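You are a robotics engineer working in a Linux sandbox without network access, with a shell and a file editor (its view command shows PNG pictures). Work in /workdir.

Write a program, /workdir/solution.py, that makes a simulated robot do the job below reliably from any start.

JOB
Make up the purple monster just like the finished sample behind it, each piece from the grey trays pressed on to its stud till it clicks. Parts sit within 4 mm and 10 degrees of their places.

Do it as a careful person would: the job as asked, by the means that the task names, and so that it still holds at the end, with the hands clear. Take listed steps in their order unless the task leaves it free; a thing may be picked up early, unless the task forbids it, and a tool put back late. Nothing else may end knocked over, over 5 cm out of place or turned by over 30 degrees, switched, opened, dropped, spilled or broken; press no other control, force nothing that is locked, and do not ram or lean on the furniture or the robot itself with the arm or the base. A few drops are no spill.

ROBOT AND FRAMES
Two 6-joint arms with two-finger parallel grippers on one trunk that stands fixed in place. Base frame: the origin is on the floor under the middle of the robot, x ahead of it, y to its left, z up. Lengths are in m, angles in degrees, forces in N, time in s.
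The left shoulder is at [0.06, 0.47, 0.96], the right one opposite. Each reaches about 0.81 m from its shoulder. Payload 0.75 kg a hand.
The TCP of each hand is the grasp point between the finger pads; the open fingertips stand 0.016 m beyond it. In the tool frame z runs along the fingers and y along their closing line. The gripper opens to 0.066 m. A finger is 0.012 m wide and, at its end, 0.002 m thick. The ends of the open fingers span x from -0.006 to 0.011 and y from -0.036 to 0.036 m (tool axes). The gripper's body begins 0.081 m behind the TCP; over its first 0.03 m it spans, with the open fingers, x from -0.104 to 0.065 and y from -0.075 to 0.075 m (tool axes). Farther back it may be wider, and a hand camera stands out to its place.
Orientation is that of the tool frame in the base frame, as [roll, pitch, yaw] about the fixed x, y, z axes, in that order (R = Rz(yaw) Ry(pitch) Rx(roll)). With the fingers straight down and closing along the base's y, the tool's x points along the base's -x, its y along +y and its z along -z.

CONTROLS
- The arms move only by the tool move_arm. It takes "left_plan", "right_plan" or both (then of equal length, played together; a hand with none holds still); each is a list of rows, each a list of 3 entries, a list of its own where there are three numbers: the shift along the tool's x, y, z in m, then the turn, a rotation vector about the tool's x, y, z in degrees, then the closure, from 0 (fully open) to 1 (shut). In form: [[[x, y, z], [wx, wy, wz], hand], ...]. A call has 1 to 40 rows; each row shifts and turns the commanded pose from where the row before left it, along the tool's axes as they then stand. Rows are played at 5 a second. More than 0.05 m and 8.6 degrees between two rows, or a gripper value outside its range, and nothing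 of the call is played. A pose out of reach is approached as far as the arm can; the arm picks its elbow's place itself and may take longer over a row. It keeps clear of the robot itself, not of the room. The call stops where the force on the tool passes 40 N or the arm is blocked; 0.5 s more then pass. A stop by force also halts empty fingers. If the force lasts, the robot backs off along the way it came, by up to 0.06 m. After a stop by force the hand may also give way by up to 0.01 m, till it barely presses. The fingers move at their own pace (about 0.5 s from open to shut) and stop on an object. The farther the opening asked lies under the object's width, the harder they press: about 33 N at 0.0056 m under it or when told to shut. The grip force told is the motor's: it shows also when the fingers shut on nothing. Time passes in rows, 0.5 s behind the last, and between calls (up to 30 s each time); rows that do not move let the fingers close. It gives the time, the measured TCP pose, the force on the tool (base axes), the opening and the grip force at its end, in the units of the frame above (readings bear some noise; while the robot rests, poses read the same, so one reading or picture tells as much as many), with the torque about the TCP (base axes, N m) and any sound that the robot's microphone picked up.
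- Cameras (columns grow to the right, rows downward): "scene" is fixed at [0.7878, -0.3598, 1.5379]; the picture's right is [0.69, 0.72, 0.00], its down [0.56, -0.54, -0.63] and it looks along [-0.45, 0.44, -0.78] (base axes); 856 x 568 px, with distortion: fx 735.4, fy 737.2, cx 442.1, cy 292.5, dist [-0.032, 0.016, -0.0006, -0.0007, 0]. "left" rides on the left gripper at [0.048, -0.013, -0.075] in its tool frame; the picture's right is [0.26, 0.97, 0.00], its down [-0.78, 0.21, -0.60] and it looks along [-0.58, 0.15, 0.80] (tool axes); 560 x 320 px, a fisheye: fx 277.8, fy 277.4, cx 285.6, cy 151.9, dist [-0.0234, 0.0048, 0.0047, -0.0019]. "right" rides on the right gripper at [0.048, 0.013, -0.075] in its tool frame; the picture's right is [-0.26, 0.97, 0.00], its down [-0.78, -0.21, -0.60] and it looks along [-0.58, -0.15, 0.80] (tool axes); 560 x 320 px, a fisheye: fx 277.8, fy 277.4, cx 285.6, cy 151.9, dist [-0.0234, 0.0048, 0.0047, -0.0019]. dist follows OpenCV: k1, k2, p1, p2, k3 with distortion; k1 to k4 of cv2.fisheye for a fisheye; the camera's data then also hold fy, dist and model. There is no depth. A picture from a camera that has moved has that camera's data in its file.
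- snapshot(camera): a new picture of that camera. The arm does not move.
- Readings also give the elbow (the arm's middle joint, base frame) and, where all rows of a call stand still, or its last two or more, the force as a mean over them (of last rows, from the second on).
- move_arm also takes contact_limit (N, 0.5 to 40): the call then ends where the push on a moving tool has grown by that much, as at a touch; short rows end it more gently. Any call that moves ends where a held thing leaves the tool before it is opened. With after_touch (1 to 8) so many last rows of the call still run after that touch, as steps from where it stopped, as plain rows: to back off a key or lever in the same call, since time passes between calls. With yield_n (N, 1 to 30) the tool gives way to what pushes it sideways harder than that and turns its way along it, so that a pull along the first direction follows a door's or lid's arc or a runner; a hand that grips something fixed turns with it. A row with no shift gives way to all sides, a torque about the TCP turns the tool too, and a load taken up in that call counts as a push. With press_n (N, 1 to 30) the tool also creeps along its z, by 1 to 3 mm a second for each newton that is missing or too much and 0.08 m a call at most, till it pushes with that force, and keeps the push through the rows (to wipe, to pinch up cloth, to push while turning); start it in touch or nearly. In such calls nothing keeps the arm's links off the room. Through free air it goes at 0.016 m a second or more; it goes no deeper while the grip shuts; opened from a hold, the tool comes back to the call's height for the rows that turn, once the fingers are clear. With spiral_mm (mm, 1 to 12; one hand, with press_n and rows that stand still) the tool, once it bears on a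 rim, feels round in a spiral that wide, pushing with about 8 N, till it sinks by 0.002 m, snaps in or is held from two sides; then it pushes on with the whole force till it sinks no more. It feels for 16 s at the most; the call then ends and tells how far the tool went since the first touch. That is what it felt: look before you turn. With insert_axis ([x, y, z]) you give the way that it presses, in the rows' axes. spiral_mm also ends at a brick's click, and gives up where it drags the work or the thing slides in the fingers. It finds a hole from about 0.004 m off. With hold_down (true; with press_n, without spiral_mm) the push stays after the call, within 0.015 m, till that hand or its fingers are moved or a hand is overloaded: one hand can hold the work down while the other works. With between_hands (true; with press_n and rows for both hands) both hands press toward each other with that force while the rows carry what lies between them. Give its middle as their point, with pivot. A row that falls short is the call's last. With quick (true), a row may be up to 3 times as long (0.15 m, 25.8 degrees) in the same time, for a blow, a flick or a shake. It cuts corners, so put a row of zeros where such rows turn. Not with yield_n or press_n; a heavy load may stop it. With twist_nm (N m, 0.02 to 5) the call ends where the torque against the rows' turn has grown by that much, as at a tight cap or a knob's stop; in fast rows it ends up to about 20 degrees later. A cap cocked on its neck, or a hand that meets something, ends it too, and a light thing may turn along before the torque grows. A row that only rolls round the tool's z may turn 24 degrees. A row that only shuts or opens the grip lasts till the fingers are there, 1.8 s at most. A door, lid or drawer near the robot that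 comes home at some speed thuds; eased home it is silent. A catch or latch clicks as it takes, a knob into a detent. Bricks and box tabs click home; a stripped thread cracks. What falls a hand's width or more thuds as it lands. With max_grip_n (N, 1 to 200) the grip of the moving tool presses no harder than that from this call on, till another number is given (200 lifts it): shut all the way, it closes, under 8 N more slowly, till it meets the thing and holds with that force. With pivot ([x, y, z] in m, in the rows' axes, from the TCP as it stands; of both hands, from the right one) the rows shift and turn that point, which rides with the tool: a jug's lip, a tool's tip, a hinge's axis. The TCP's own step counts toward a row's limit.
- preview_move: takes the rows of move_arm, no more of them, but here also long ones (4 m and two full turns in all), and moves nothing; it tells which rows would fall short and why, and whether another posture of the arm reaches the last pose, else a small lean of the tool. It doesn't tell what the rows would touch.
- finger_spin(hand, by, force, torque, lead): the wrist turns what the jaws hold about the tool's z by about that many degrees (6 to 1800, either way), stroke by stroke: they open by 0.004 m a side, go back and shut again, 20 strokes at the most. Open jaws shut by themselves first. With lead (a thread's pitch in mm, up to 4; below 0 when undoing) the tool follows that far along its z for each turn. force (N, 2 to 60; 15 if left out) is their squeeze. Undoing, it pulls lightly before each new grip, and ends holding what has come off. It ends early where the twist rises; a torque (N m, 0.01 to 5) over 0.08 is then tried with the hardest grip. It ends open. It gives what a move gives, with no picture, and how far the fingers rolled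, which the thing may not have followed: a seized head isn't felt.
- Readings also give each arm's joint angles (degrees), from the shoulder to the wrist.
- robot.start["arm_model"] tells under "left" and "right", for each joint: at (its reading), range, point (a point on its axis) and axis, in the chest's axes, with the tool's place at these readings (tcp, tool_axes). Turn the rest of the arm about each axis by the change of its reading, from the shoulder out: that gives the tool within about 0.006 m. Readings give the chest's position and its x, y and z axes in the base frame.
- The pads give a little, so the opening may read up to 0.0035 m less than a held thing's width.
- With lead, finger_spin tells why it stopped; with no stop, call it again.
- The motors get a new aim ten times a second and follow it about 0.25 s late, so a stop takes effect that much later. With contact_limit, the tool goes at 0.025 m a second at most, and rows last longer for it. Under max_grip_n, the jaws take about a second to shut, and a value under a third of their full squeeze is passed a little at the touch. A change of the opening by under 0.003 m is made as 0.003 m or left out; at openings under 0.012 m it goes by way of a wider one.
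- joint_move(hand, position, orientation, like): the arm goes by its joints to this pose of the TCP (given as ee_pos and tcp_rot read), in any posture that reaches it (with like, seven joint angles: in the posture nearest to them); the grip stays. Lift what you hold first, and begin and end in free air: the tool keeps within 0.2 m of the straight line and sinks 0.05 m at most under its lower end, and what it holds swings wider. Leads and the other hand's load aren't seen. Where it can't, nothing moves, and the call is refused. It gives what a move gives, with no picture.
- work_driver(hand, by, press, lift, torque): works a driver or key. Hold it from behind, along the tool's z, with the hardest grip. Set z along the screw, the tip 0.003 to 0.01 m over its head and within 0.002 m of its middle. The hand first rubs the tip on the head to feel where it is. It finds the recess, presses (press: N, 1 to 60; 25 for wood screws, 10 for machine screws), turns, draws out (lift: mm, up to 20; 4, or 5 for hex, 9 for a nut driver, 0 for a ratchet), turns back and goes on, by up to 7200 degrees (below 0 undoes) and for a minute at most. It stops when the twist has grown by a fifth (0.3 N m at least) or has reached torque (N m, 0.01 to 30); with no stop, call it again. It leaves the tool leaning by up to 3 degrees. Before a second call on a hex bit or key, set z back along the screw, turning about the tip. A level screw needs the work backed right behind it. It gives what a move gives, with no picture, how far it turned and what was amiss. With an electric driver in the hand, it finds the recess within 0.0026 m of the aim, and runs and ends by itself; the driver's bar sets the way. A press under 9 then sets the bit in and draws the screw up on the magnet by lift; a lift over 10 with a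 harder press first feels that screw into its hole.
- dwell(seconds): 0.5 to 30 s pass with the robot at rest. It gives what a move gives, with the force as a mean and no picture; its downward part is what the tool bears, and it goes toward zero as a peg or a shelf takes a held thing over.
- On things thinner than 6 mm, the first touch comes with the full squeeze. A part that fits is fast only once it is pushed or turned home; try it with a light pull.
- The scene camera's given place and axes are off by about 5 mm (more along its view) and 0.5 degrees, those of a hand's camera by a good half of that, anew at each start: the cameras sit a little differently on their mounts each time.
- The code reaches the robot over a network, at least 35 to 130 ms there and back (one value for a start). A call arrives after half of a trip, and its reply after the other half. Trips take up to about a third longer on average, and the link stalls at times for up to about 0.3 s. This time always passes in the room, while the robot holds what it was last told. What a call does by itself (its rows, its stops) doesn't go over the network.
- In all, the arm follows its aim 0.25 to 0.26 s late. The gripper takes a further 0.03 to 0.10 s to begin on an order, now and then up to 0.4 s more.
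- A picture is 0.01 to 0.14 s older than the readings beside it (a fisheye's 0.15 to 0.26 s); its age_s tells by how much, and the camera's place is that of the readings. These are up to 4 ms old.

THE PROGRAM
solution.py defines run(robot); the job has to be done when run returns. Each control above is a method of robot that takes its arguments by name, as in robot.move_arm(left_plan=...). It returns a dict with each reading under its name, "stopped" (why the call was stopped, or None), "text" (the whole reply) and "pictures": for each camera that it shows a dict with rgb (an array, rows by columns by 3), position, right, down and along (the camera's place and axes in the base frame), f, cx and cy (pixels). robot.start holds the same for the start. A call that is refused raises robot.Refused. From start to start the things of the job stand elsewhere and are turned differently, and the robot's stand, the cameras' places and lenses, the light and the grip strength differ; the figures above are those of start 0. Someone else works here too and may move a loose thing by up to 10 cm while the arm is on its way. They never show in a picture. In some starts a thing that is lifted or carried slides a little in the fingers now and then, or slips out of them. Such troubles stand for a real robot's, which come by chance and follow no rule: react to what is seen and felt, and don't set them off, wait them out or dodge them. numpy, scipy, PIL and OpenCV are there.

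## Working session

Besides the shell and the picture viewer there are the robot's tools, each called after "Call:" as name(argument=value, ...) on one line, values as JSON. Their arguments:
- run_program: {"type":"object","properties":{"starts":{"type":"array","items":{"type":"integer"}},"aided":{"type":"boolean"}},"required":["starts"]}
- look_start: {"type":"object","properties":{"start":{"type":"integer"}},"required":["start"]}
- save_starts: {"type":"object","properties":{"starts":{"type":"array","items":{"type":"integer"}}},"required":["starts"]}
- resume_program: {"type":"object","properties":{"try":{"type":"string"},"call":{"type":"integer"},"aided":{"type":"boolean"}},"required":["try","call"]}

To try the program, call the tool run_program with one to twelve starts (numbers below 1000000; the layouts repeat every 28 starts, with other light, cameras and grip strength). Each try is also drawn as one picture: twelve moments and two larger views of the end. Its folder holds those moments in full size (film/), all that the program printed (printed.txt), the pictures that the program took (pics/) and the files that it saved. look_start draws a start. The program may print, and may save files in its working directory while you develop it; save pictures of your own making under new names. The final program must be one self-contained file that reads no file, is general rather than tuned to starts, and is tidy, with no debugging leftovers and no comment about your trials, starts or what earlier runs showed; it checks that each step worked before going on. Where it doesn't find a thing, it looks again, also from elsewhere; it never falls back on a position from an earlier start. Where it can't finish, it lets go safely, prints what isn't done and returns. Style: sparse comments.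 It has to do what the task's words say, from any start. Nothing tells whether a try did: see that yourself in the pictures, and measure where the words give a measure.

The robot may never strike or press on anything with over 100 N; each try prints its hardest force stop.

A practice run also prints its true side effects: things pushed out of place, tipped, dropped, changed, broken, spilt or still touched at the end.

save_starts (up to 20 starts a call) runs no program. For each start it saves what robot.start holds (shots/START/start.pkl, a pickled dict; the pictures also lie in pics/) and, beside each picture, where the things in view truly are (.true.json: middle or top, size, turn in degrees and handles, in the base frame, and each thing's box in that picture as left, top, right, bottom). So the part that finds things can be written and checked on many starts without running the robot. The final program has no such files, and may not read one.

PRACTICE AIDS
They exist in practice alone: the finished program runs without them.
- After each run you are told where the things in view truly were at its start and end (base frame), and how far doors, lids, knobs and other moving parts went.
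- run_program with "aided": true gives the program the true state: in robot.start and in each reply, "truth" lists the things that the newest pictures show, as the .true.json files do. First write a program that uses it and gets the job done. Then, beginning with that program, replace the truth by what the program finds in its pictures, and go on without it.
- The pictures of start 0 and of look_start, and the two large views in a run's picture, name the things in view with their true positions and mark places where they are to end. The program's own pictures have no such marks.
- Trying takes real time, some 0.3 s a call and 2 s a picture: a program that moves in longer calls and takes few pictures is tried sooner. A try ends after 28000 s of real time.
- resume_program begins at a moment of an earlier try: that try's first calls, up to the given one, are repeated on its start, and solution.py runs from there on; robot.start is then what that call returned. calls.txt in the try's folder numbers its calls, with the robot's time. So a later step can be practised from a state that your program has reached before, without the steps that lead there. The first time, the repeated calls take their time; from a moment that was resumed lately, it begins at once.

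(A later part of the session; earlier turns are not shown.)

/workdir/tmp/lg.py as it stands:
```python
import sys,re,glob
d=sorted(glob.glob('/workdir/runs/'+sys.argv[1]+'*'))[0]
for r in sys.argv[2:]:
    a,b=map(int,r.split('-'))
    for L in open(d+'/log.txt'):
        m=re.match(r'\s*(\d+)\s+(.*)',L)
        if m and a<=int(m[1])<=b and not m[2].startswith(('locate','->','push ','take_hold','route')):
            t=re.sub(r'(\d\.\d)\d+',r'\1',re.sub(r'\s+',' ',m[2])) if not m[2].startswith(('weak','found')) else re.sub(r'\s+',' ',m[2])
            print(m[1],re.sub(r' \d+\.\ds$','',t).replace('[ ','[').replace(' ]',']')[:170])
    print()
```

View /workdir/tmp/z.png

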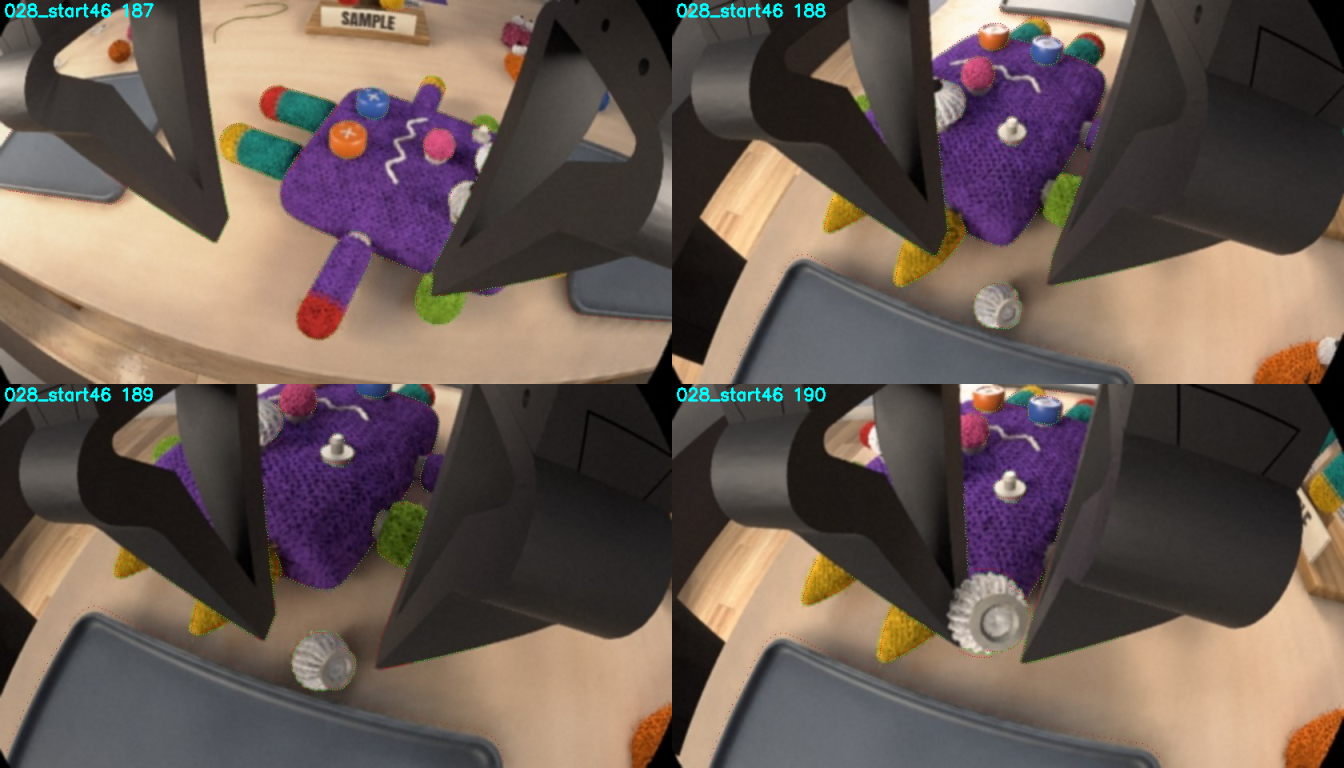

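```bash
cd /workdir && cat src/d_arm.py src/f_sight.py
```

```text
# ---------------------------------------------------------------- arms

JOINTS = [0, 1, 3, 4, 5, 6]
FULL_WIDTH = 0.066
STIFFNESS = np.array([2.3, 4.5, 4.5, 1.2, 2, 1.2]) / DEG
USABLE = np.array([(-150, 150), (-95, 66), (21, 165), (-125, 125), (6, 120), (-168, 168)]).T * DEG


class Trouble(Exception):
    """A step did not work; the job returns to a safe state and tries again."""


class Chain:
    """An arm's nominal kinematics."""

    def __init__(self, start, side):
        model = start['arm_model'][side]
        chest = np.array([0, 0, start['chest position'][2]])
        self.zero = np.radians(model['at'])[JOINTS]
        self.points = np.array(model['point'])[JOINTS] + chest
        self.axes = unit(np.array(model['axis'])[JOINTS])
        self.tool = pose(Rotation.from_matrix(np.array(model['tool_axes']).T).as_matrix(), model['tcp'] + chest)

    def forward(self, q):
        """The tool's pose, and each joint's axis and a point on it."""
        R, p, axes, points = np.eye(3), np.zeros(3), [], []
        for axis, point, angle in zip(self.axes, self.points, q - self.zero):
            axes.append(R @ axis)
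            points.append(R @ point + p)
            R = R @ turn(axis * angle)
            p = points[-1] - R @ point
        return pose(R, p) @ self.tool, np.array(axes), np.array(points)

    def jacobian(self, q):
        T, axes, points = self.forward(q)
        return T, np.r_[axes.T, np.cross(axes, T[:3, 3] - points).T]

    def solve(self, goal):
        """The joint angles for a pose, with the elbow up and the wrist bent forward; None if it is out of reach."""
        a, p, G = self.axes, self.points, goal @ inverse(self.tool)
        upper, fore, wrist = p[2] - p[1], p[4] - p[2], apply(G, p[4])
        bend = (norm(wrist - p[1]) ** 2 - upper @ upper - fore @ fore) / (2 * norm(upper) * norm(fore))
        if abs(bend) >= 1:
            return None
        waist = swing(a[0], p[4] - p[0], wrist - p[0])
        elbow = np.arccos(bend) - swing(a[2], upper, fore)
        shoulder = swing(a[1], upper + turn(a[2] * elbow) @ fore, (wrist - p[1]) @ turn(a[0] * waist))
        R = (turn(a[0] * waist) @ turn(a[1] * shoulder) @ turn(a[2] * elbow)).T @ G[:3, :3]
        pitch = np.arccos(np.clip(a[3] @ R @ a[5], -1, 1)) - swing(a[4], a[3], a[5])
        forearm = swing(a[3], turn(a[4] * pitch) @ a[5], R @ a[5])
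        roll = swing(a[5], a[4], R @ a[4] @ turn(a[3] * forearm) @ turn(a[4] * pitch))
        return wrap(self.zero + [waist, shoulder, elbow, forearm, pitch, roll])

    def read(self, T, rough):
        """The joint angles that best agree with a pose and with rough angles."""
        weight = np.r_[[600] * 3, [1e4] * 3, [600] * 6]
        F, J = self.jacobian(rough)
        error = np.r_[turn_of(T[:3, :3] @ F[:3, :3].T), T[:3, 3] - F[:3, 3], np.zeros(6)]
        return rough + np.linalg.lstsq(np.r_[J, np.eye(6)] * weight[:, None], error * weight, rcond=None)[0]

    def weight(self, q):
        """The torque of gravity on each joint."""
        T, axes, points = self.forward(q)
        centres = np.array([(points[1] + points[2]) / 2, (points[2] + points[4]) / 2, apply(T, [-0.01, 0, -0.12])])
        borne = np.array([[0.8], [0.75], [0.8]]) * (np.arange(6) < [[2], [3], [6]])
        moment = borne.T @ centres - borne.sum(0)[:, None] * points
        return 9.81 * (axes[:, 1] * moment[:, 0] - axes[:, 0] * moment[:, 1])


def hand_parts(width):
    return [(solid, EY * side * width / 2) for side in (-1, 1) for solid in FINGERS[side]]


class Arm:
    """An arm as a frame of the belief, at its true TCP, with the means to move it."""

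    def __init__(self, robot, belief, side):
        self.robot, self.belief, self.side = robot, belief, side
        self.chain = Chain(robot.start, side)
        self.shoulder = self.chain.points[1]
        self.base = Frame(belief, pose(p=self.shoulder), spread(0.6, 5))
        self.bend = Numbers(belief, np.r_[np.zeros(6), .0, .05, .07, .3, 1, 0, np.zeros(6)] * DEG,
                            np.r_[1.5, 1.5, 1.5, 3.5, 3, 3, 0, .1, .15, .7, 1, 1, 0, 0, .1, .3, .3, .3] * DEG)
        self.wobble = Frame(belief, pose(), spread(0.12, 0.4))
        self.q = np.radians(robot.start[side + '_joint angles'])[JOINTS]
        self.clicked = False
        self.take(robot.start)
        self.aim, self.command = self.q, self.chain.forward(self.q)[0]
        mount = inverse(self.command) @ told_pose(robot.start['pictures'][side])
        self.camera = Frame(belief, mount, spread(0.3, 2.5), self)
        self.in_step = self.parked = False
        self.other = self.load = None
        self.closure = 0.0
        self.drag = np.zeros((2, 6))
        self.way = np.ones(6, int)

    def take(self, reply):
        self.time = reply['time_s']
        R = Rotation.from_euler('xyz', reply[self.side + '_tcp_rot'], degrees=True).as_matrix()
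        rough = np.radians(reply[self.side + '_joint angles'])[JOINTS]
        q = self.chain.read(pose(R, reply[self.side + '_ee_pos']), rough)
        share = np.exp(-np.abs(q - self.q).sum() / (60 * DEG))
        self.wobble.T = between(pose(), self.wobble.T, share)
        self.wobble.loosen(spread(0.12, 0.4) * np.sqrt(1 - share ** 2), share)
        self.q = q
        self.width, self.force = reply[self.side + '_grip_width'], norm(reply[self.side + '_contact_force'])
        self.clicked |= 'snap' in str(reply.get('heard', ''))

    def bending(self, q):
        load = self.chain.weight(q)
        return np.hstack([np.eye(6), np.diag(load), np.diag(np.tanh(load / 0.1))])

    def posture(self, q):
        """The tool's true pose at these readings, and spheres along the arm's two long links."""
        T, _, points = self.chain.forward(q + self.bending(q) @ self.bend.values)
        B = self.base.T @ pose(p=-self.shoulder)
        links = np.r_[np.linspace(points[1], points[2], 7), np.linspace(points[2], points[4], 8)]
        return B @ T @ self.wobble.T, spheres(apply(B, links), 0.05)

    @property
    def world(self):
        return self.posture(self.q)[0]

    def linear(self):
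        G = self.bending(self.q)
        T, axes, points = self.chain.forward(self.q + G @ self.bend.values)
        B = self.base.T @ pose(p=-self.shoulder)
        T = B @ T @ self.wobble.T
        J = np.zeros((6, len(self.belief.P)))
        J[:, self.base.index] = adjoint(self.base.T)
        J[:, self.bend.index] = adjoint(B) @ np.r_[axes.T, np.cross(points, axes).T] @ G
        J[:, self.wobble.index] = adjoint(T)
        return T, J

    def solve(self, T, slack=0.0):
        """The readings at which the tool truly has the pose T, or None if the arm can't hold it well."""
        q = bent = self.chain.solve(shifted(inverse(self.base.T) @ T @ inverse(self.wobble.T), self.shoulder))
        if bent is not None:
            for _ in range(3):
                q = bent - self.bending(q) @ self.bend.values
            if np.all((q > USABLE[0] - slack) & (q < USABLE[1] + slack)):
                return q
        return None

    def reach(self, T):
        q = self.solve(T, 5 * DEG)
        if q is None:
            raise Trouble(f'the {self.side} arm does not reach')
        return q

    def balls(self, q, width):
        T, links = self.posture(q)
        parts = hand_parts(width) + [(solid, np.zeros(3)) for solid in HOUSING]
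        return np.concatenate([links] + [moved(T @ pose(p=offset), solid.balls) for solid, offset in parts])

    def lead(self, q, way):
        """How far ahead of q the motors must be aimed for each joint to get there moving this way (-1 to 1)."""
        droop = -self.chain.weight(q) * np.array([0, .19, .17, .2, .2, .2]) * DEG
        return droop + self.drag.mean(0) + way * (self.friction(q) + (self.drag[1] - self.drag[0]) / 2)

    def friction(self, q):
        return (np.r_[.18, [.15] * 5] + np.array([0, .1, .08, 0, 0, 0]) * np.abs(self.chain.weight(q))) * DEG

    def play(self, aims, opening=None, still=0):
        """Sends the motors through these joint angles."""
        if opening is not None:
            self.closure = float(np.clip(1 - opening / FULL_WIDTH, 0, 1))
        rows = []
        for q in aims:
            for T in stepped(self.command, self.chain.forward(q)[0], 0.04, 8 * DEG):
                step = inverse(self.command) @ T
                shift, spin = step[:3, 3].round(4), np.degrees(turn_of(step)).round(1)
                rows.append([shift.tolist(), spin.tolist(), self.closure])
                self.command = self.command @ pose(turn(spin * DEG), shift)
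            self.aim, self.parked = q, False
        rows += [[[0, 0, 0], [0, 0, 0], self.closure]] * still
        for k in range(0, len(rows), 40):
            reply = self.robot.move_arm(**{self.side + '_plan': rows[k:k + 40]})
            self.take(reply)
            self.other.take(reply)
            fault = reply['stopped'] or ('out of reach' in reply['text'] and 'out of reach')
            if fault:
                for arm in (self, self.other) if reply['stopped'] else (self,):
                    arm.aim, arm.command, arm.in_step = arm.q, arm.chain.forward(arm.q)[0], False
                raise Trouble(f'the {self.side} arm stopped: {fault}')

    def jump(self, q):
        """Goes a short way by the joints, in free air; the robot's aim is exactly known afterwards."""
        aim = q + self.lead(q, 0)
        T = self.chain.forward(aim)[0]
        with suppress(self.robot.Refused):
            self.take(self.robot.joint_move(hand=self.side, position=T[:3, 3].tolist(),
                                            orientation=Rotation.from_matrix(T[:3, :3]).as_euler('xyz', True).tolist(),
                                            like=np.insert(np.degrees(aim), 2, 0).tolist()))
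            self.aim, self.command, self.in_step = aim, T, True

    def follow(self, path, opening=None):
        """Moves through these readings."""
        steps = np.diff([self.q] + list(path), axis=0)
        ways = np.clip(steps / (0.1 * DEG), -1, 1)
        aims = [q + self.lead(q, way) for q, way in zip(path, ways)]
        self.play(aims + [path[-1] + self.lead(path[-1], 0.6 * ways[-1])], opening, still=2)

    def move(self, *goals, step=0.02, opening=None):
        """Moves along straight lines through true poses."""
        legs = zip((self.world,) + goals, goals)
        self.follow([self.reach(T) for A, B in legs for T in stepped(A, B, step, 6 * DEG)], opening)

    def ease(self):
        """Stops pressing on whatever the hand touches."""
        self.play(np.linspace(self.aim, self.q + self.lead(self.q, 0), 4)[1:], still=1)

    def rates(self, q, direction):
        """The joints' turn for each metre that the tool shifts along a direction."""
        J = self.chain.jacobian(q)[1] * np.r_[[0.2] * 3, [1] * 3][:, None]
        return np.linalg.solve(J.T @ J + 1e-4 * np.eye(6), J[3:].T @ direction)

    def give(self, force, point):
        """How far the joints give way to a force at a point of the tool."""
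        _, axes, points = self.chain.forward(self.q)
        return np.cross(axes, apply(self.world, point) - points) @ force / STIFFNESS

    def creep(self, aims):
        """Plays joint angles and then rocks the hand a little, which makes the robot take up small changes of aim."""
        rocked = aims[-1] - np.r_[np.zeros(5), self.way[5] * DEG]
        self.play(list(aims) + [rocked, aims[-1]] * 2)

    def arrive(self, T, direction, point=np.zeros(3), tolerance=0.6 * MM, tries=4):
        """Comes to T along a direction, every joint's play taken up; returns how far the point is off."""
        q = self.reach(T)
        self.way = np.where(self.rates(q, direction) < 0, -1, 1)
        for _ in range(tries):
            aim = q + self.lead(q, self.way)
            run_up = self.way * (2.4 * self.friction(q) + 0.25 * DEG)
            self.creep([aim - share * run_up for share in (1, 1, 0.66, 0.33, 0)])
            error = apply(self.world, point) - apply(T, point)
            if norm(error) < 8 * MM:
                self.drag[(self.way + 1) // 2, range(6)] += 0.6 * np.clip(q - self.q, -0.5 * DEG, 0.5 * DEG)
                self.drag = np.clip(self.drag, -0.8 * DEG, 0.8 * DEG)
            if norm(np.cross(error, direction)) < tolerance and abs(error @ direction) < 1.2 * MM:
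                break
        return norm(error)

    def look(self):
        return View(self.robot.snapshot(camera=self.side)['pictures'][self.side])


# ---------------------------------------------------------------- sight

def square(reach, cell):
    offsets = np.arange(-int(reach / cell), int(reach / cell) + 1) * cell
    return np.stack(np.meshgrid(offsets, offsets, [0]), -1)[:, :, 0]


def stamp(P, half):
    """The filled outline of points, in a square of cells around the origin."""
    outline = cv2.convexHull(((P[:, :2] + half) * 16).astype(np.int32))
    return cv2.fillConvexPoly(np.zeros((2 * half + 1,) * 2, np.float32), outline, 1, shift=4)


class Sight:
    """Sets the belief by one picture. Parts are (frame, solid, place of the solid in the frame)."""

    def __init__(self, view, camera, parts):
        self.view, self.camera, self.parts = view, camera, parts
        self.belief = camera.belief
        self.support = {}

    def places(self):
        lens = inverse(self.camera.world)
        frames = {frame: lens @ frame.world for frame in {part[0] for part in self.parts}}
        self.placed = [frames[frame] @ place for frame, _, place in self.parts]
        self.centres = np.array([apply(T, part[1].centre) for part, T in zip(self.parts, self.placed)])
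        self.radii = np.array([part[1].radius for part in self.parts])
        return self.placed

    def in_sight(self, index):
        """The stretches of a part's outline that the picture should show."""
        (frame, solid, _), T, centre = self.parts[index], self.placed[index], self.centres[index]
        reach = solid.radius / norm(centre) * self.view.focus[0]
        if not solid.faces(-unit(centre) @ T[:3, :3]) or not self.view.within(self.view.project(centre), -reach):
            return np.zeros((0, 3)), np.zeros((0, 2)), np.zeros((0, 2))
        X, U, N = self.view.outline(solid, T)
        Y = apply(T, X)
        ok = self.view.within(U) & (Y[:, 2] > 0.3 * norm(Y))
        if solid.colours == ('dark',):
            ok &= X[:, 2] > -22 * MM
        gaps = norm(np.cross(unit(centre), self.centres)) - solid.radius * norm(self.centres) / norm(centre)
        for k in np.flatnonzero(gaps < self.radii + 0.005):
            owner, other, _ = self.parts[k]
            if k != index and ok.any() and other.colours != ('grey',):
                back = inverse(self.placed[k])
                soft = other is CUSHION or (owner is frame and other.facing is None)
                blends = other.colours == ('dark',) or other.colours[:1] == solid.colours[:1]
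                ok[ok] = ~other.hides(back[:3, 3], apply(back, Y[ok]), -1.5 * MM if soft else 1 * MM, blends)
        return X[ok], U[ok], N[ok]

    def information(self, frame, X, M, noise, N=None, softness=1e3):
        """The information in points X of a frame that lie on the planes M through the lens."""
        lens, lens_moves = self.linear(self.camera)
        T, moves = self.linear(frame)
        X, M = apply(T, X), M @ lens[:3, :3].T
        scale = self.view.focus[0] / norm(X - lens[:3, 3])
        r = ((X - lens[:3, 3]) * M).sum(1) * scale
        A = np.c_[np.cross(X, M), M] * scale[:, None]
        weight = 1 / (1 + (r / softness) ** 2) / noise ** 2
        if N is not None:
            # An outline may as a whole look a little swollen or shifted.
            weight *= min(1, 60 / len(r))
            A = np.c_[A, 0.6 * noise * N, np.full(len(r), 1.2 * noise)]
        H, g = A.T @ (A * weight[:, None]), A.T @ (weight * r)
        if N is not None:
            K = H[:6, 6:] @ np.linalg.inv(H[6:, 6:] + np.eye(3))
            H, g = H[:6, :6] - K @ H[6:, :6], g[:6] - K @ g[6:]
        J = moves - lens_moves
        return J.T @ H @ J, J.T @ g, r

    def linear(self, frame):
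        if frame not in self.linears:
            self.linears[frame] = frame.linear()
        return self.linears[frame]

    def capture(self, thing):
        """Finds a thing near where it should be; returns how well it shows there, or None if it is out of sight."""
        self.places()
        self.linears = {}
        index = [k for k, (frame, solid, _) in enumerate(self.parts) if frame is thing and solid in thing.tokens]
        outlines = [(self.parts[k][1], *self.in_sight(k)) for k in index]
        count = sum(len(U) for _, _, U, _ in outlines)
        size = outlines[0][0].radius / norm(self.centres[index[0]]) * self.view.focus[0]
        if count < np.clip(0.7 * size, 12, 50):
            return None
        outlines = [outline for outline in outlines if len(outline[1]) >= 6]
        middle = np.concatenate([X for _, X, _, _ in outlines]).mean(0)
        at = self.view.project(apply(self.placed[index[0]], middle))
        (lens, lens_moves), (world, moves) = self.linear(self.camera), self.linear(thing)
        M = self.view.planes(np.array([at, at]), np.eye(2)) @ lens[:3, :3].T
        point = apply(world, middle)
        A = np.c_[np.cross(point, M), M] @ (moves - lens_moves) * self.view.focus[0] / norm(point - lens[:3, 3])
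        depth = np.clip(0.15 * size, 2, 10)
        S = A @ self.belief.P @ A.T + (1 + 0.3 * depth) ** 2 * np.eye(2)
        span = np.minimum(3.5 * np.sqrt(np.diag(S)) + 2 * depth, 110)
        shifts = np.stack(np.meshgrid(*[np.linspace(-s, s, 2 * int(min(s, 24)) + 1) for s in span]), -1).reshape(-1, 2)
        few = slice(None, None, 1 + count // 70)
        score = np.mean([self.view.match(solid.colours, U[few], N[few], shifts, min(depth, 2 + len(U) / 12))
                         for solid, _, U, N in outlines], 0)
        surprise = np.einsum('ij,jk,ik->i', shifts, np.linalg.inv(S), shifts)
        best = np.argmax(score - 0.05 * np.log1p(surprise))
        if score[best] > SEEN and (surprise[best] > 8 or np.trace(S) > 30):
            if surprise[best] > 8:
                thing.doubt(6, 8)

            def measure(_):
                self.linears = {}
                return self.information(thing, np.array([middle, middle]), M, 1 + 0.3 * depth)[:2]

            M = self.view.planes(np.array([at, at]) + shifts[best], np.eye(2))
            self.belief.fit(measure, 2)
        return score[best]

    def refine(self, frames):
        """Fits the outlines of these frames; support then holds for each solid how many points were due and fit."""
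        reaches, found = (8, 8, 5, 5, 3, 3), []

        def measure(k):
            if k % 2 == 0:
                self.places()
                found.clear()
                for index, (frame, solid, place) in enumerate(self.parts):
                    if frame in frames and solid.colours:
                        X, U, N = self.in_sight(index)
                        if len(X) >= 4:
                            fuzz = solid.fuzz * self.view.focus[0] / norm(apply(self.placed[index], X)).mean()
                            noise = max(solid.noise, fuzz)
                            reach = reaches[k] + 2 * (noise - solid.noise) if solid.facing is None else min(reaches[k], 4)
                            E, ok = self.view.edges(solid.colours, U, N, reach)
                            found.append((frame, solid, apply(place, X[ok]), E[ok], N[ok], len(X), noise))
            H, g = np.zeros_like(self.belief.P), np.zeros(len(self.belief.P))
            self.support, self.linears = {}, {}
            for frame, solid, X, E, N, due, noise in found:
                self.support[frame, solid] = due, 0
                if len(X) >= max(4, 0.25 * due):
                    dH, dg, r = self.information(frame, X, self.view.planes(E, N), noise, N, noise * reaches[k] / 2)
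                    H, g = H + dH, g + dg
                    self.support[frame, solid] = due, (np.abs(r) < 1 + 2 * noise - solid.noise).sum()
            return H, g

        self.belief.fit(measure, len(reaches))
        self.found = found

    def agreement(self, thing):
        """The shares of a thing's main outlines and of its marks that fit, where enough of them was due."""
        shares = []
        for mark in (False, True):
            counts = [n for (frame, solid), n in self.support.items()
                      if frame is thing and mark == (solid.facing is not None)]
            due, fit = np.sum(counts + [(0, 0)], 0)
            if due >= (40 if isinstance(thing, Body) else 10):
                shares.append(fit / due)
        return shares

    def pixels(self, thing, X):
        """The pixels of a square grid of points, and where nothing else would hide the thing."""
        Y = apply(inverse(self.camera.world), X)
        U = self.view.project(Y)
        plain = self.view.within(U, 2) & (Y[..., 2] > 0.4 * norm(Y))
        coarse, ok = Y[::2, ::2], plain[::2, ::2].copy()
        for (frame, solid, _), T in zip(self.parts, self.places()):
            beneath = solid.colours == ('grey',) and not isinstance(thing, Tray)
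            if frame is not thing and solid.facing is None and not beneath and ok.any():
                back = inverse(T)
                ok[ok] = ~solid.hides(back[:3, 3], apply(back, coarse[ok]), 1.5 * MM, solid is not CUSHION)
        return U, plain & np.kron(ok, np.ones((2, 2), bool))[:len(X), :len(X)]

    def locate(self, thing, centre, reach, penalty):
        """Searches a level square for a thing in any of its postures; gives a score and the place of its anchor."""
        extent = 1.5 * max(norm(solid.centre - thing.anchor) + solid.radius for solid in thing.pattern)
        X = centre + square(reach + extent, thing.cell)
        U, plain = self.pixels(thing, X)
        toward = unit(self.camera.world[:3, 3] - centre)
        half = int(extent / thing.cell)
        maps = {}
        for colours in {solid.colours for solid in thing.pattern}:
            layers = [sample(field, U) for field in self.view.fields(colours)]
            if colours[0] in ('white', 'black'):
                box = np.ones((int((0.04 if colours[0] == 'white' else 0.014) / thing.cell),) * 2, np.uint8)
                layers = [np.minimum(cv2.morphologyEx(layer, cv2.MORPH_TOPHAT, box), 1.2) for layer in layers]
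            maps[colours] = np.where(plain, np.max(layers, 0), 0.3).astype(np.float32)
        barred = 9.0 * (np.abs(X - centre).max(-1) > reach) + penalty(X)
        best = -np.inf, None, None
        for R in thing.postures:
            score, kernels = -barred, {}
            seen = [solid for solid in thing.pattern if solid.faces(toward @ R)]
            marks = sum(solid.facing is not None for solid in seen)
            for solid in seen:
                P = (solid.points - thing.anchor) @ R.T
                inner = stamp((P - toward * P[:, 2:] / max(toward[2], 0.3)) / thing.cell, half)
                band = 2 * int(np.clip(0.25 * np.sqrt(inner.sum() / np.pi), 2, 4)) + 1
                outer = cv2.dilate(inner, cv2.getStructuringElement(cv2.MORPH_ELLIPSE, (band, band))) - inner
                weight = 1 / (len(seen) - marks) if solid.facing is None else thing.mark_weight / marks
                kernel = weight * (inner / max(inner.sum(), 1) - outer / max(outer.sum(), 1))
                kernels[solid.colours] = kernels.get(solid.colours, 0) + kernel
                score = score - 0.15 * weight * (solid.facing is not None)
            for colours, kernel in kernels.items():
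                score = score + cv2.filter2D(maps[colours], -1, kernel.astype(np.float32))
            if score.max() > best[0]:
                best = score.max(), R, X.reshape(-1, 3)[score.argmax()]
        return best

    def compare(self, piece):
        """For each posture of a piece, the area (mm2) by which the picture shows its colour and its pupil there."""
        cell, sight_line = 0.5 * MM, piece.middle - self.camera.world[:3, 3]
        A, half = axes_along(unit(sight_line)), int(piece.solids[0].radius / cell) + 6
        grid = square((half + 6) * cell, cell)
        U, plain = self.pixels(piece, piece.middle + grid @ A.T)
        inner, outer = plain & (norm(grid) < 0.35 * piece.width), plain & (norm(grid) > 0.7 * piece.width)
        if min(inner.sum(), outer.sum()) < 100:
            return np.zeros(len(piece.postures))
        layer = max((sample(field, U) for field in self.view.fields(piece.colours)),
                    key=lambda layer: np.median(layer[inner]) - np.median(layer[outer]))
        colour, dark = 2 * layer - 1, 0 * layer
        if piece.kind in PUPILS:
            on, off = np.median(layer[inner]), np.median(layer[outer])
            colour = np.clip((layer - (on + off) / 2) / max(on - off, 0.5), -0.5, 0.5)
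            dark = cv2.morphologyEx(sample(self.view.mask('black'), U), cv2.MORPH_TOPHAT, np.ones((25, 25), np.uint8))
            dark = np.clip(2.5 * dark - 1.5, -1.5, 1.5)
        scores = []
        for R in piece.postures:
            shapes = [(X - piece.anchor) @ R.T @ A for X in (piece.skin, COLLAR, piece.solids[-1].points)]
            wool, collar, pupil = (stamp(P / (1 + P[:, 2:] / norm(sight_line)) / cell, half) for P in shapes)
            away = R[:, 2] @ A[:, 2]
            if piece.kind in PUPILS:
                pupil *= 1 - wool * (away > 0.15)
                wool = np.maximum(wool, collar) * (1 - pupil)
            else:
                wool *= 1 - collar * (away > -0.1)
            fit = sum(cv2.matchTemplate(np.float32(field * plain), shape, cv2.TM_CCORR)
                      for field, shape in ((colour, wool), (dark, pupil)))
            scores.append(fit.max() * (cell / MM) ** 2)
        return np.array(scores)
```

```bash
cd /workdir && cat src/a_geometry.py src/c_belief.py; grep -n "FELL\|DROP" runs/028_start46/log.txt | cut -c1-150; cd tmp; python lg.py 028_start46 655-712 | cut -c1-160
```

```text
"""Builds the purple monster from the pieces in the grey trays."""
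from contextlib import suppress
from functools import cached_property, partial
from itertools import combinations, product
from operator import itemgetter

import cv2
import numpy as np
from scipy.ndimage import maximum_filter1d
from scipy.spatial import ConvexHull
from scipy.spatial.distance import cdist
from scipy.spatial.transform import Rotation

MM = 1e-3
DEG = np.pi / 180
EX, EY, EZ = np.eye(3)
DOWN = np.diag([-1.0, 1.0, -1.0])
TABLE_Z = 0.75
TRAY_Z = 0.754


# ---------------------------------------------------------------- geometry

def norm(v):
    return np.linalg.norm(v, axis=-1)


def unit(v):
    return v / (norm(v)[..., None] + 1e-12)


def turn(vector):
    return cv2.Rodrigues(np.asarray(vector, float))[0]


def turn_of(R):
    return Rotation.from_matrix(R[:3, :3]).as_rotvec()


def pose(R=np.eye(3), p=(0, 0, 0)):
    T = np.eye(4)
    T[:3, :3], T[:3, 3] = R, p
    return T


def inverse(T):
    return pose(T[:3, :3].T, -T[:3, :3].T @ T[:3, 3])


def apply(T, X):
    return np.asarray(X) @ T[:3, :3].T + T[:3, 3]


def shifted(T, offset):
    return pose(T[:3, :3], T[:3, 3] + offset)


def adjoint(T):
    A = np.zeros((6, 6))
    A[:3, :3] = A[3:, 3:] = T[:3, :3]
    A[3:, :3] = np.cross(T[:3, 3], T[:3, :3].T).T
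    return A


def axes_along(z):
    """A rotation whose z axis is z and whose y axis is level."""
    y = unit(np.cross(EZ, z)) if abs(z[2]) < 0.999 else EY
    x = unit(np.cross(y, z))
    return np.c_[x, np.cross(z, x), z]


def lean(direction, tilt):
    """The hand with its fingers tilted from straight down toward a direction, which its camera looks along too."""
    return turn(EZ * direction) @ turn(-EY * tilt) @ DOWN


def heading(v):
    return np.arctan2(v[1], v[0])


def level(angle):
    return np.array([np.cos(angle), np.sin(angle), 0])


def wrap(angle):
    return (angle + np.pi) % (2 * np.pi) - np.pi


def swing(axis, a, b):
    """The angle about an axis that takes a toward b."""
    return np.arctan2(np.linalg.det([axis, a, b]), a @ b - (axis @ a) * (axis @ b))


def aligned(R, own, wanted):
    """The rotation nearest to R that turns its own direction into the wanted one."""
    normal = unit(np.cross(R @ own, wanted) + 1e-9 * R[:, 1])
    return turn(normal * swing(normal, R @ own, wanted)) @ R


def between(A, B, share):
    R = turn(turn_of(B[:3, :3] @ A[:3, :3].T) * share) @ A[:3, :3]
    return pose(R, A[:3, 3] + (B[:3, 3] - A[:3, 3]) * share)


def apart(A, B):
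    return norm(A[:3, 3] - B[:3, 3]), norm(turn_of(A[:3, :3].T @ B[:3, :3]))


def stepped(A, B, length, angle):
    """Poses from A to B in steps of no more than this length and angle; A is left out."""
    count = int(np.max(np.divide(apart(A, B), (length, angle)))) + 1
    return [between(A, B, (k + 1) / count) for k in range(count)]


def spheres(points, radius):
    return np.c_[np.reshape(points, (-1, 3)), np.broadcast_to(radius, len(points))]


def moved(T, balls):
    return np.hstack([apply(T, balls[:, :3]), balls[:, 3:]])


def gap_between(balls, others):
    return (cdist(balls[:, :3], others[:, :3]) - balls[:, 3:] - others[:, 3]).min(initial=1.0)


def revolve(profile, n):
    """Points of a body turned about z; the profile lists (z, radius) in mm."""
    z, r = np.array(profile, float).T * MM
    a = np.arange(n) * 2 * np.pi / n
    return np.c_[np.outer(r, np.cos(a)).ravel(), np.outer(r, np.sin(a)).ravel(), np.repeat(z, n)]


def corners(xs, ys, zs):
    return np.array([(x, y, z) for x in xs for y in ys for z in zs]) * MM


class Solid:
    """A convex part, in the frame of its owner; one with a facing is a small mark, seen only from that side."""

    def __init__(self, points, colours=(), rough=None, noise=0.5, facing=None, fuzz=0.0):
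        self.points, self.colours, self.noise, self.facing, self.fuzz = points, tuple(colours), noise, facing, fuzz
        self.planes = np.unique(ConvexHull(points if rough is None else rough).equations.round(6), axis=0)
        self.centre = (points.min(0) + points.max(0)) / 2
        self.radius = norm(points - self.centre).max()

    def hides(self, eye, X, margin, beyond=False):
        """Which of the sight lines from eye to the points X pass through this part."""
        hidden = np.zeros(len(X), bool)
        near = norm(np.cross(unit(X - eye), self.centre - eye)) < self.radius + margin
        if near.any():
            slope = (X[near] - eye) @ self.planes[:, :3].T + 1e-12
            t = (margin - self.planes[:, :3] @ eye - self.planes[:, 3]) / slope
            enter = np.where(slope < 0, t, 0).max(1)
            hidden[near] = enter < np.minimum(np.where(slope > 0, t, 9).min(1), 9 if beyond else 1)
        return hidden

    def faces(self, toward):
        return self.facing is None or toward @ self.facing > (-0.1 if self.colours == ('black',) else 0.2)

    def outside(self, X):
        return (self.planes[:, :3] @ X.reshape(-1, 3).T + self.planes[:, 3:]).max(0).reshape(X.shape[:-1])

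    @cached_property
    def balls(self):
        """Small spheres strewn over a part with few corners."""
        X = np.concatenate([np.linspace(a, b, 8) for a, b in combinations(self.points, 2)])
        return spheres(X[np.unique((X / 0.012).round(), axis=0, return_index=True)[1]], 4 * MM)


# ---------------------------------------------------------------- shapes

# Outlines of the pieces in mm, from the socket to the far end.
PROFILES = {
    'leg': [(.3, 7.9), (.4, 10.6), (2.3, 12.6), (5, 13.3), (48, 13.2), (51.7, 13.5), (55, 12.2), (57.8, 9.8),
            (59.5, 6.6), (60.3, 3.3), (60.7, .3)],
    'arm': [(.3, 5.9), (.5, 8), (1.9, 9.6), (4, 10.3), (47, 10.6), (49.7, 10), (52.1, 8.8), (54.1, 7.1),
            (55.3, 4.8), (56, 2.4), (56.5, .3)],
    'horn': [(0, 6), (1.1, 8.2), (4, 9.9), (8, 10.5), (16, 10.3), (24.2, 8.7), (32.1, 5.5), (38.8, 1.9), (40.9, .4)],
    'ear': [(.2, 5.9), (1, 8.2), (3, 11), (7.8, 12.4), (13, 12.6), (16.5, 11.8), (19.7, 10.4), (22.4, 8.4),
            (24.3, 5.7), (25.4, 2.9), (26, .3)],
    'big eye': [(.3, 5.7), (2.5, 8.5), (5.2, 10.8), (8.5, 12.7), (12.3, 13), (15.8, 11.6), (18.7, 9.4),
                (21.3, 6.9), (23, 3.6), (23.5, .3)],
    'small eye': [(.3, 5.3), (4.7, 7.7), (6.9, 9.3), (9.7, 10.1), (12.5, 9.9), (15.1, 8.9), (17.2, 7.1),
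                  (19, 5.1), (20.1, 2.7), (20.5, .3)],
    'nose': [(.4, 5.1), (3.4, 7.6), (5.5, 8.5), (7.9, 8.8), (10.3, 8.5), (12.5, 7.7), (14.5, 6.4), (15.8, 4.4),
             (16.7, 2.3), (17, .3)],
    'button': [(0, 8.5), (1.5, 9.5), (10.5, 9.8), (12, 8.5)],
}

CUFFS = {'leg': 42, 'arm': 37}
PUPILS = {'big eye': (22, 3.6), 'small eye': (19.6, 3.4)}
RING = (-0.3, 6.7)
RESTING_TILTS = {'leg': [90], 'arm': [90], 'horn': [90, 0], 'ear': [90, 0], 'nose': [90, 0], 'button': [90, 0, 180],
                 'big eye': [90, 0, 45, 125], 'small eye': [90, 0, 45, 125]}

# The sample: each piece's kind and colours, and its stud on the body (mm; y toward the head, z up).
DESIGN = {
    'yellow-handed arm': ('arm', ('purple', 'yellow'), (-58.7, -16.9, 20.7), -EX),
    'red-handed arm': ('arm', ('purple', 'red'), (58.7, -16.9, 20.7), EX),
    'red-footed leg': ('leg', ('teal', 'red'), (-25, -71.8, 20.7), -EY),
    'yellow-footed leg': ('leg', ('teal', 'yellow'), (25, -71.8, 20.7), -EY),
    'first horn': ('horn', ('yellow',), (-25.1, 71.8, 20.7), EY),
    'second horn': ('horn', ('yellow',), (25.1, 71.8, 20.7), EY),
    'first ear': ('ear', ('green',), (-58.7, 35.5, 20.7), -EX),
    'second ear': ('ear', ('green',), (58.7, 35.5, 20.7), EX),
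    'blue button': ('button', ('blue',), (-19.05, -42.6, 45), EZ),
    'orange button': ('button', ('orange',), (19.05, -42.6, 45), EZ),
    'nose': ('nose', ('pink',), (0, 5.6, 45), EZ),
    'big eye': ('big eye', ('white',), (0, 40.8, 45), EZ),
    'first small eye': ('small eye', ('white',), (-34.1, 29.6, 44.6), EZ),
    'second small eye': ('small eye', ('white',), (34.1, 29.6, 44.6), EZ),
}
PIN_LENGTH = 7.2 * MM


def stud_pose(name):
    return pose(axes_along(DESIGN[name][3]), np.array(DESIGN[name][2]) * MM)


def cushion(around, rings):
    def power(x, e):
        return np.sign(x) * np.abs(x) ** e

    def spread(a, e):
        return np.arctan2(power(np.sin(a), e), power(np.cos(a), e))

    u, w = np.meshgrid(spread(np.arange(around) * 2 * np.pi / around, 2.2),
                       spread(np.linspace(-1.55, 1.55, rings), 1.4))
    ring = power(np.cos(w.ravel()), 0.48)
    return np.c_[57.26 * ring * power(np.cos(u.ravel()), 0.17), 71.53 * ring * power(np.sin(u.ravel()), 0.17),
                 20.69 + 22.16 * power(np.sin(w.ravel()), 0.48)] * MM


def turned(profile, colours, T=np.eye(4), **options):
    return Solid(apply(T, revolve(profile, 32)), colours, apply(T, revolve(profile, 10)), **options)


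def stud_solids(name):
    T = stud_pose(name)
    return [turned(profile, ['not purple'], T, noise=0.4, facing=T[:3, 2])
            for profile in ([(-1.2, 6.7), (0, 6.4)], [(0, 2.77), (5.9, 2.77), (7.2, 1.57)])]


def piece_solid(kind, colours, T=np.eye(4)):
    return turned(PROFILES[kind], colours, T, noise=0.8 if kind in PUPILS else 0.5)


def limb_halves(kind, colours, T=np.eye(4)):
    profile = PROFILES[kind]
    cuff = [(CUFFS[kind], np.interp(CUFFS[kind], *np.array(profile).T))]
    return [turned([p for p in profile if p < cuff[0]] + cuff, colours[:1], T),
            turned(cuff + [p for p in profile if p > cuff[0]], colours[1:], T)]


def piece_marks(kind):
    marks = [turned([(RING[0], RING[1]), (RING[0] + 0.6, RING[1])], ['white'], noise=0.6, facing=-EZ)]
    if kind in PUPILS:
        z, r = PUPILS[kind]
        marks.append(turned([(z + r * np.sin(a), r * np.cos(a)) for a in np.linspace(-0.6, 1.5, 7)], ['black'], facing=EZ))
    return marks


def finger_solids(side):
    """One finger with its carriage, measured from the middle of its pad's face."""
    blade = np.r_[corners((-2, 7.85), (.1, 2.4), [16.9]), corners((-23.7, 20.7), (6, 27.8), [-45])]
    carriage = corners((-28, 22), (4, 50), (-42, -85))
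    return [Solid(blade * [1, side, 1], ['dark'], noise=0.4), Solid(carriage * [1, side, 1])]


def tray_solid():
    bend = [np.sign(level(a)) * [118, 78, 0] + 12 * level(a) for a in (np.arange(24) + 0.5) * 15 * DEG]
    return Solid(np.r_[np.array(bend) + 10 * EZ, np.array(bend) * [0.985, 0.98, 1]] * MM, ['grey'], noise=2.0)


CUSHION = Solid(cushion(64, 21), ['purple'], cushion(24, 9), noise=1.0, fuzz=0.55 * MM)
COLLAR = revolve([RING, (RING[0] + 1.5, RING[1])], 24)
FINGERTIP = corners((-2, 7.85), [0], [16.9])
FINGERS = {side: finger_solids(side) for side in (-1, 1)}
HOUSING = [Solid(corners((-30, 30), (-75, 75), (-78, -135))),
           Solid(np.r_[corners((-104, 65), (-40, 40), [-72]), corners((-150, 65), (-40, 40), (-110, -170))]),
           Solid(corners((-45, 45), (-45, 45), (-130, -260)))]


# ---------------------------------------------------------------- belief

class Belief:
    """One Kalman filter over the arms' errors, the cameras' mounts and the poses of all things."""

    def __init__(self):
        self.P = np.zeros((0, 0))
        self.members = []

    def add(self, member, spread):
        index = len(self.P) + np.arange(len(spread))
        self.P = np.pad(self.P, (0, len(spread)))
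        self.P[index, index] = np.square(spread)
        self.members.append(member)
        return index

    def fade(self, index, share, covariance):
        self.P[index] *= np.reshape(share, (-1, 1))
        self.P[:, index] *= share
        self.P[np.ix_(index, index)] += covariance

    def save(self):
        return self.P.copy(), [dict(vars(member)) for member in self.members]

    def restore(self, saved):
        self.P = saved[0].copy()
        for member, state in zip(self.members, saved[1]):
            vars(member).update(state)

    def fit(self, measure, rounds):
        """measure(round) gives the information matrix and gradient of a measurement at the present estimate."""
        total = np.zeros(len(self.P))
        for k in range(rounds):
            H, g = measure(k)
            after = np.linalg.solve(np.eye(len(H)) + self.P @ H, self.P)
            step = after @ (H @ total - g) - total
            total += step
            for member in self.members:
                member.step(step[member.index])
        self.P = (after + after.T) / 2


class Numbers:
    def __init__(self, belief, values, spread):
        self.values = np.array(values, float)
        self.index = belief.add(self, spread)

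    def step(self, change):
        self.values = self.values + change


def spread(degrees, mm):
    return np.r_[np.ones(3) * degrees * DEG, np.ones(3) * mm * MM]


class Frame:
    """An uncertain pose on a parent frame; its errors are a turn and a shift in its own axes."""

    def __init__(self, belief, T, errors, parent=None):
        self.belief, self.T, self.parent = belief, T, parent
        self.index = belief.add(self, errors)

    def step(self, change):
        self.T = self.T @ pose(turn(change[:3]), change[3:])

    def linear(self):
        """The pose in the room and its twist for each error in the belief."""
        T, J = self.parent.linear() if self.parent else (np.eye(4), np.zeros((6, len(self.belief.P))))
        T = T @ self.T
        J[:, self.index] += adjoint(T)
        return T, J

    @property
    def world(self):
        return self.parent.world @ self.T if self.parent else self.T

    def loosen(self, errors, keep=1.0):
        """Adds errors that are given in the parent's axes; keep is the share of the old ones that stays."""
        A = adjoint(pose(self.T[:3, :3].T)) * errors
        self.belief.fade(self.index, keep, A @ A.T)

    def put(self, T, errors, parent=None):
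        self.T, self.parent = T, parent
        self.loosen(errors, 0.0)

    def hang_on(self, parent):
        T, J = self.linear()
        self.T, self.parent = T, parent
        if parent:
            above, moves = parent.linear()
            self.T, J = inverse(above) @ T, J - moves
        F = np.eye(len(self.belief.P))
        F[self.index] = adjoint(inverse(T)) @ J
        self.belief.P = F @ self.belief.P @ F.T

    def tie(self, points, normals, offsets, error, other=None):
        """Tells the belief that these points of the frame lie on these planes of the other frame, or of the room."""
        def measure(_):
            T, J = self.linear()
            if other:
                above, moves = other.linear()
                T, J = inverse(above) @ T, adjoint(inverse(above)) @ (J - moves)
            X = apply(T, points)
            A = np.c_[np.cross(X, normals), normals] @ J / error
            return A.T @ A, A.T @ ((X * normals).sum(1) - offsets) / error

        normals = np.array(normals, float)
        self.belief.fit(measure, 2)
315: 315   DROP first ear <359 -16 806 h0 t3>
316: 318   FELL monster ear [0.355, 0.1, 0.771] 166.0 90
317: 318   FELL monster ear [0.357, 0.003, 0.766] -51.0 90
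501: 533   DROP nose <391 -42 838 h-57 t20>
502: 536   FELL monster nose [0.392, -0.046, 0.762] -94.0 0
600: 641   DROP first small eye <370 103 856 h-37 t9>
601: 644   FELL monster small eye [0.311, 0.017, 0.765] -95.0 0
602: 644   FELL monster small eye [0.373, 0.069, 0.759] 55.0 126
655 look 161 left <358 45 825 h53 t20> tool 0.7 0.2 body 0.4 -0.1
655 compare [0.2 0.9 0.] 160 by 3
658 weak: first small eye 0.98 [0.82 0.37]
658 look 162 left <394 62 826 h158 t10> tool 0.4 0.2 body 0.3 0.1
658 compare [-0.5 -0.8 0.] 120 by 8
661 look 163 left <352 52 823 h39 t20> tool 0.2 0.1 body 0.2 -0.0
661 compare [-0.7 0.2 -0.5] 160 by 9
661 found: first small eye 1.00 [1. 0.8]
661 studied [376.8 72. 756.3] [-0.6 0.4 -0.6]
661 BELIEF first small eye [376.8 72. 756.3] [-0.6 0.4 -0.6]
661 pick left first small eye [2.5 0 -0.5 0]
663 look 164 left <377 75 823 h114 t0> tool 0.3 0.1 body 0.2 0.0
665 weak: first horn 1.00 [0.48]
665 look 165 left <375 73 794 h112 t0> tool 0.2 0.1 body 0.2 -0.1
670 arrive [3.6 -1.4 7.5] 4
670 TROUBLE the fingers missed the first small eye
670 recover
673 advance first small eye True
675 weak: first small eye 0.96 [0.94 0.2]
675 look 166 left <350 72 874 h-6 t0> tool 0.3 0.1 body 0.2 0.0
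675 study first small eye
677 weak: first ear 0.99 [0.94 0.25]
677 look 167 left <374 77 829 h-66 t0> tool 0.1 0.0 body 0.3 0.0
677 compare [-0.7 0.4 -0.5] 155 by 8
679 look 168 left <357 47 823 h53 t20> tool 0.6 0.1 body 0.3 0.0
679 compare [0.2 0.9 0.] 155 by 5
682 look 169 left <393 62 829 h158 t10> tool 0.2 0.1 body 0.1 -0.0
682 compare [0.5 -0.8 0.] 120 by 5
685 look 170 left <351 52 822 h39 t20> tool 0.3 0.1 body 0.2 0.1
685 compare [-0.7 0.2 -0.5] 158 by 7
685 found: first small eye 1.00 [1. 0.75]
685 studied [377.6 71.9 756.0] [-0.5 0.4 -0.6]
685 BELIEF first small eye [377.6 71.9 756.0] [-0.5 0.4 -0.6]
685 pick left first small eye [2.5 0 -0.5 0]
687 look 171 left <378 75 822 h113 t0> tool 0.3 0.1 body 0.1 -0.0
689 look 172 left <377 74 793 h113 t0> tool 0.3 0.1 body 0.2 -0.0
694 arrive [4.6 -1.9 7.6] 4
694 TROUBLE the fingers missed the first small eye
694 recover
697 advance first small eye True
699 look 173 left <351 72 873 h-6 t0> tool 0.4 0.1 body 0.2 -0.0
699 study first small eye
701 weak: first ear 0.99 [0.97 0.46]
701 look 174 left <373 78 830 h-66 t0> tool 0.3 0.0 body 0.1 -0.0
701 compare [-0.7 0.4 -0.5] 150 by 0
703 look 175 left <358 47 824 h53 t20> tool 0.4 0.1 body 0.3 -0.0
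703 compare [-0.7 0.4 -0.5] 153 by 3
706 look 176 left <393 63 825 h158 t10> tool 0.1 0.1 body 0.2 0.0
706 compare [0.2 -0.9 0.] 131 by 2
709 look 177 left <353 53 823 h39 t20> tool 0.3 0.1 body 0.2 0.1
709 compare [-0.7 0.4 -0.5] 151 by 9
711 weak: second horn - [0.47]
711 look 178 left <378 79 829 h-82 t0> tool 0.3 0.0 body 0.1 0.0
711 compare [-0.7 -0.7 0.] 141 by 9
711 found: first small eye 0.98 [0.93 0.89]
711 studied [377.4 69.7 755.9] [-0.6 0.3 -0.6]
711 TROUBLE no hand can take the first small eye
711 recover
```

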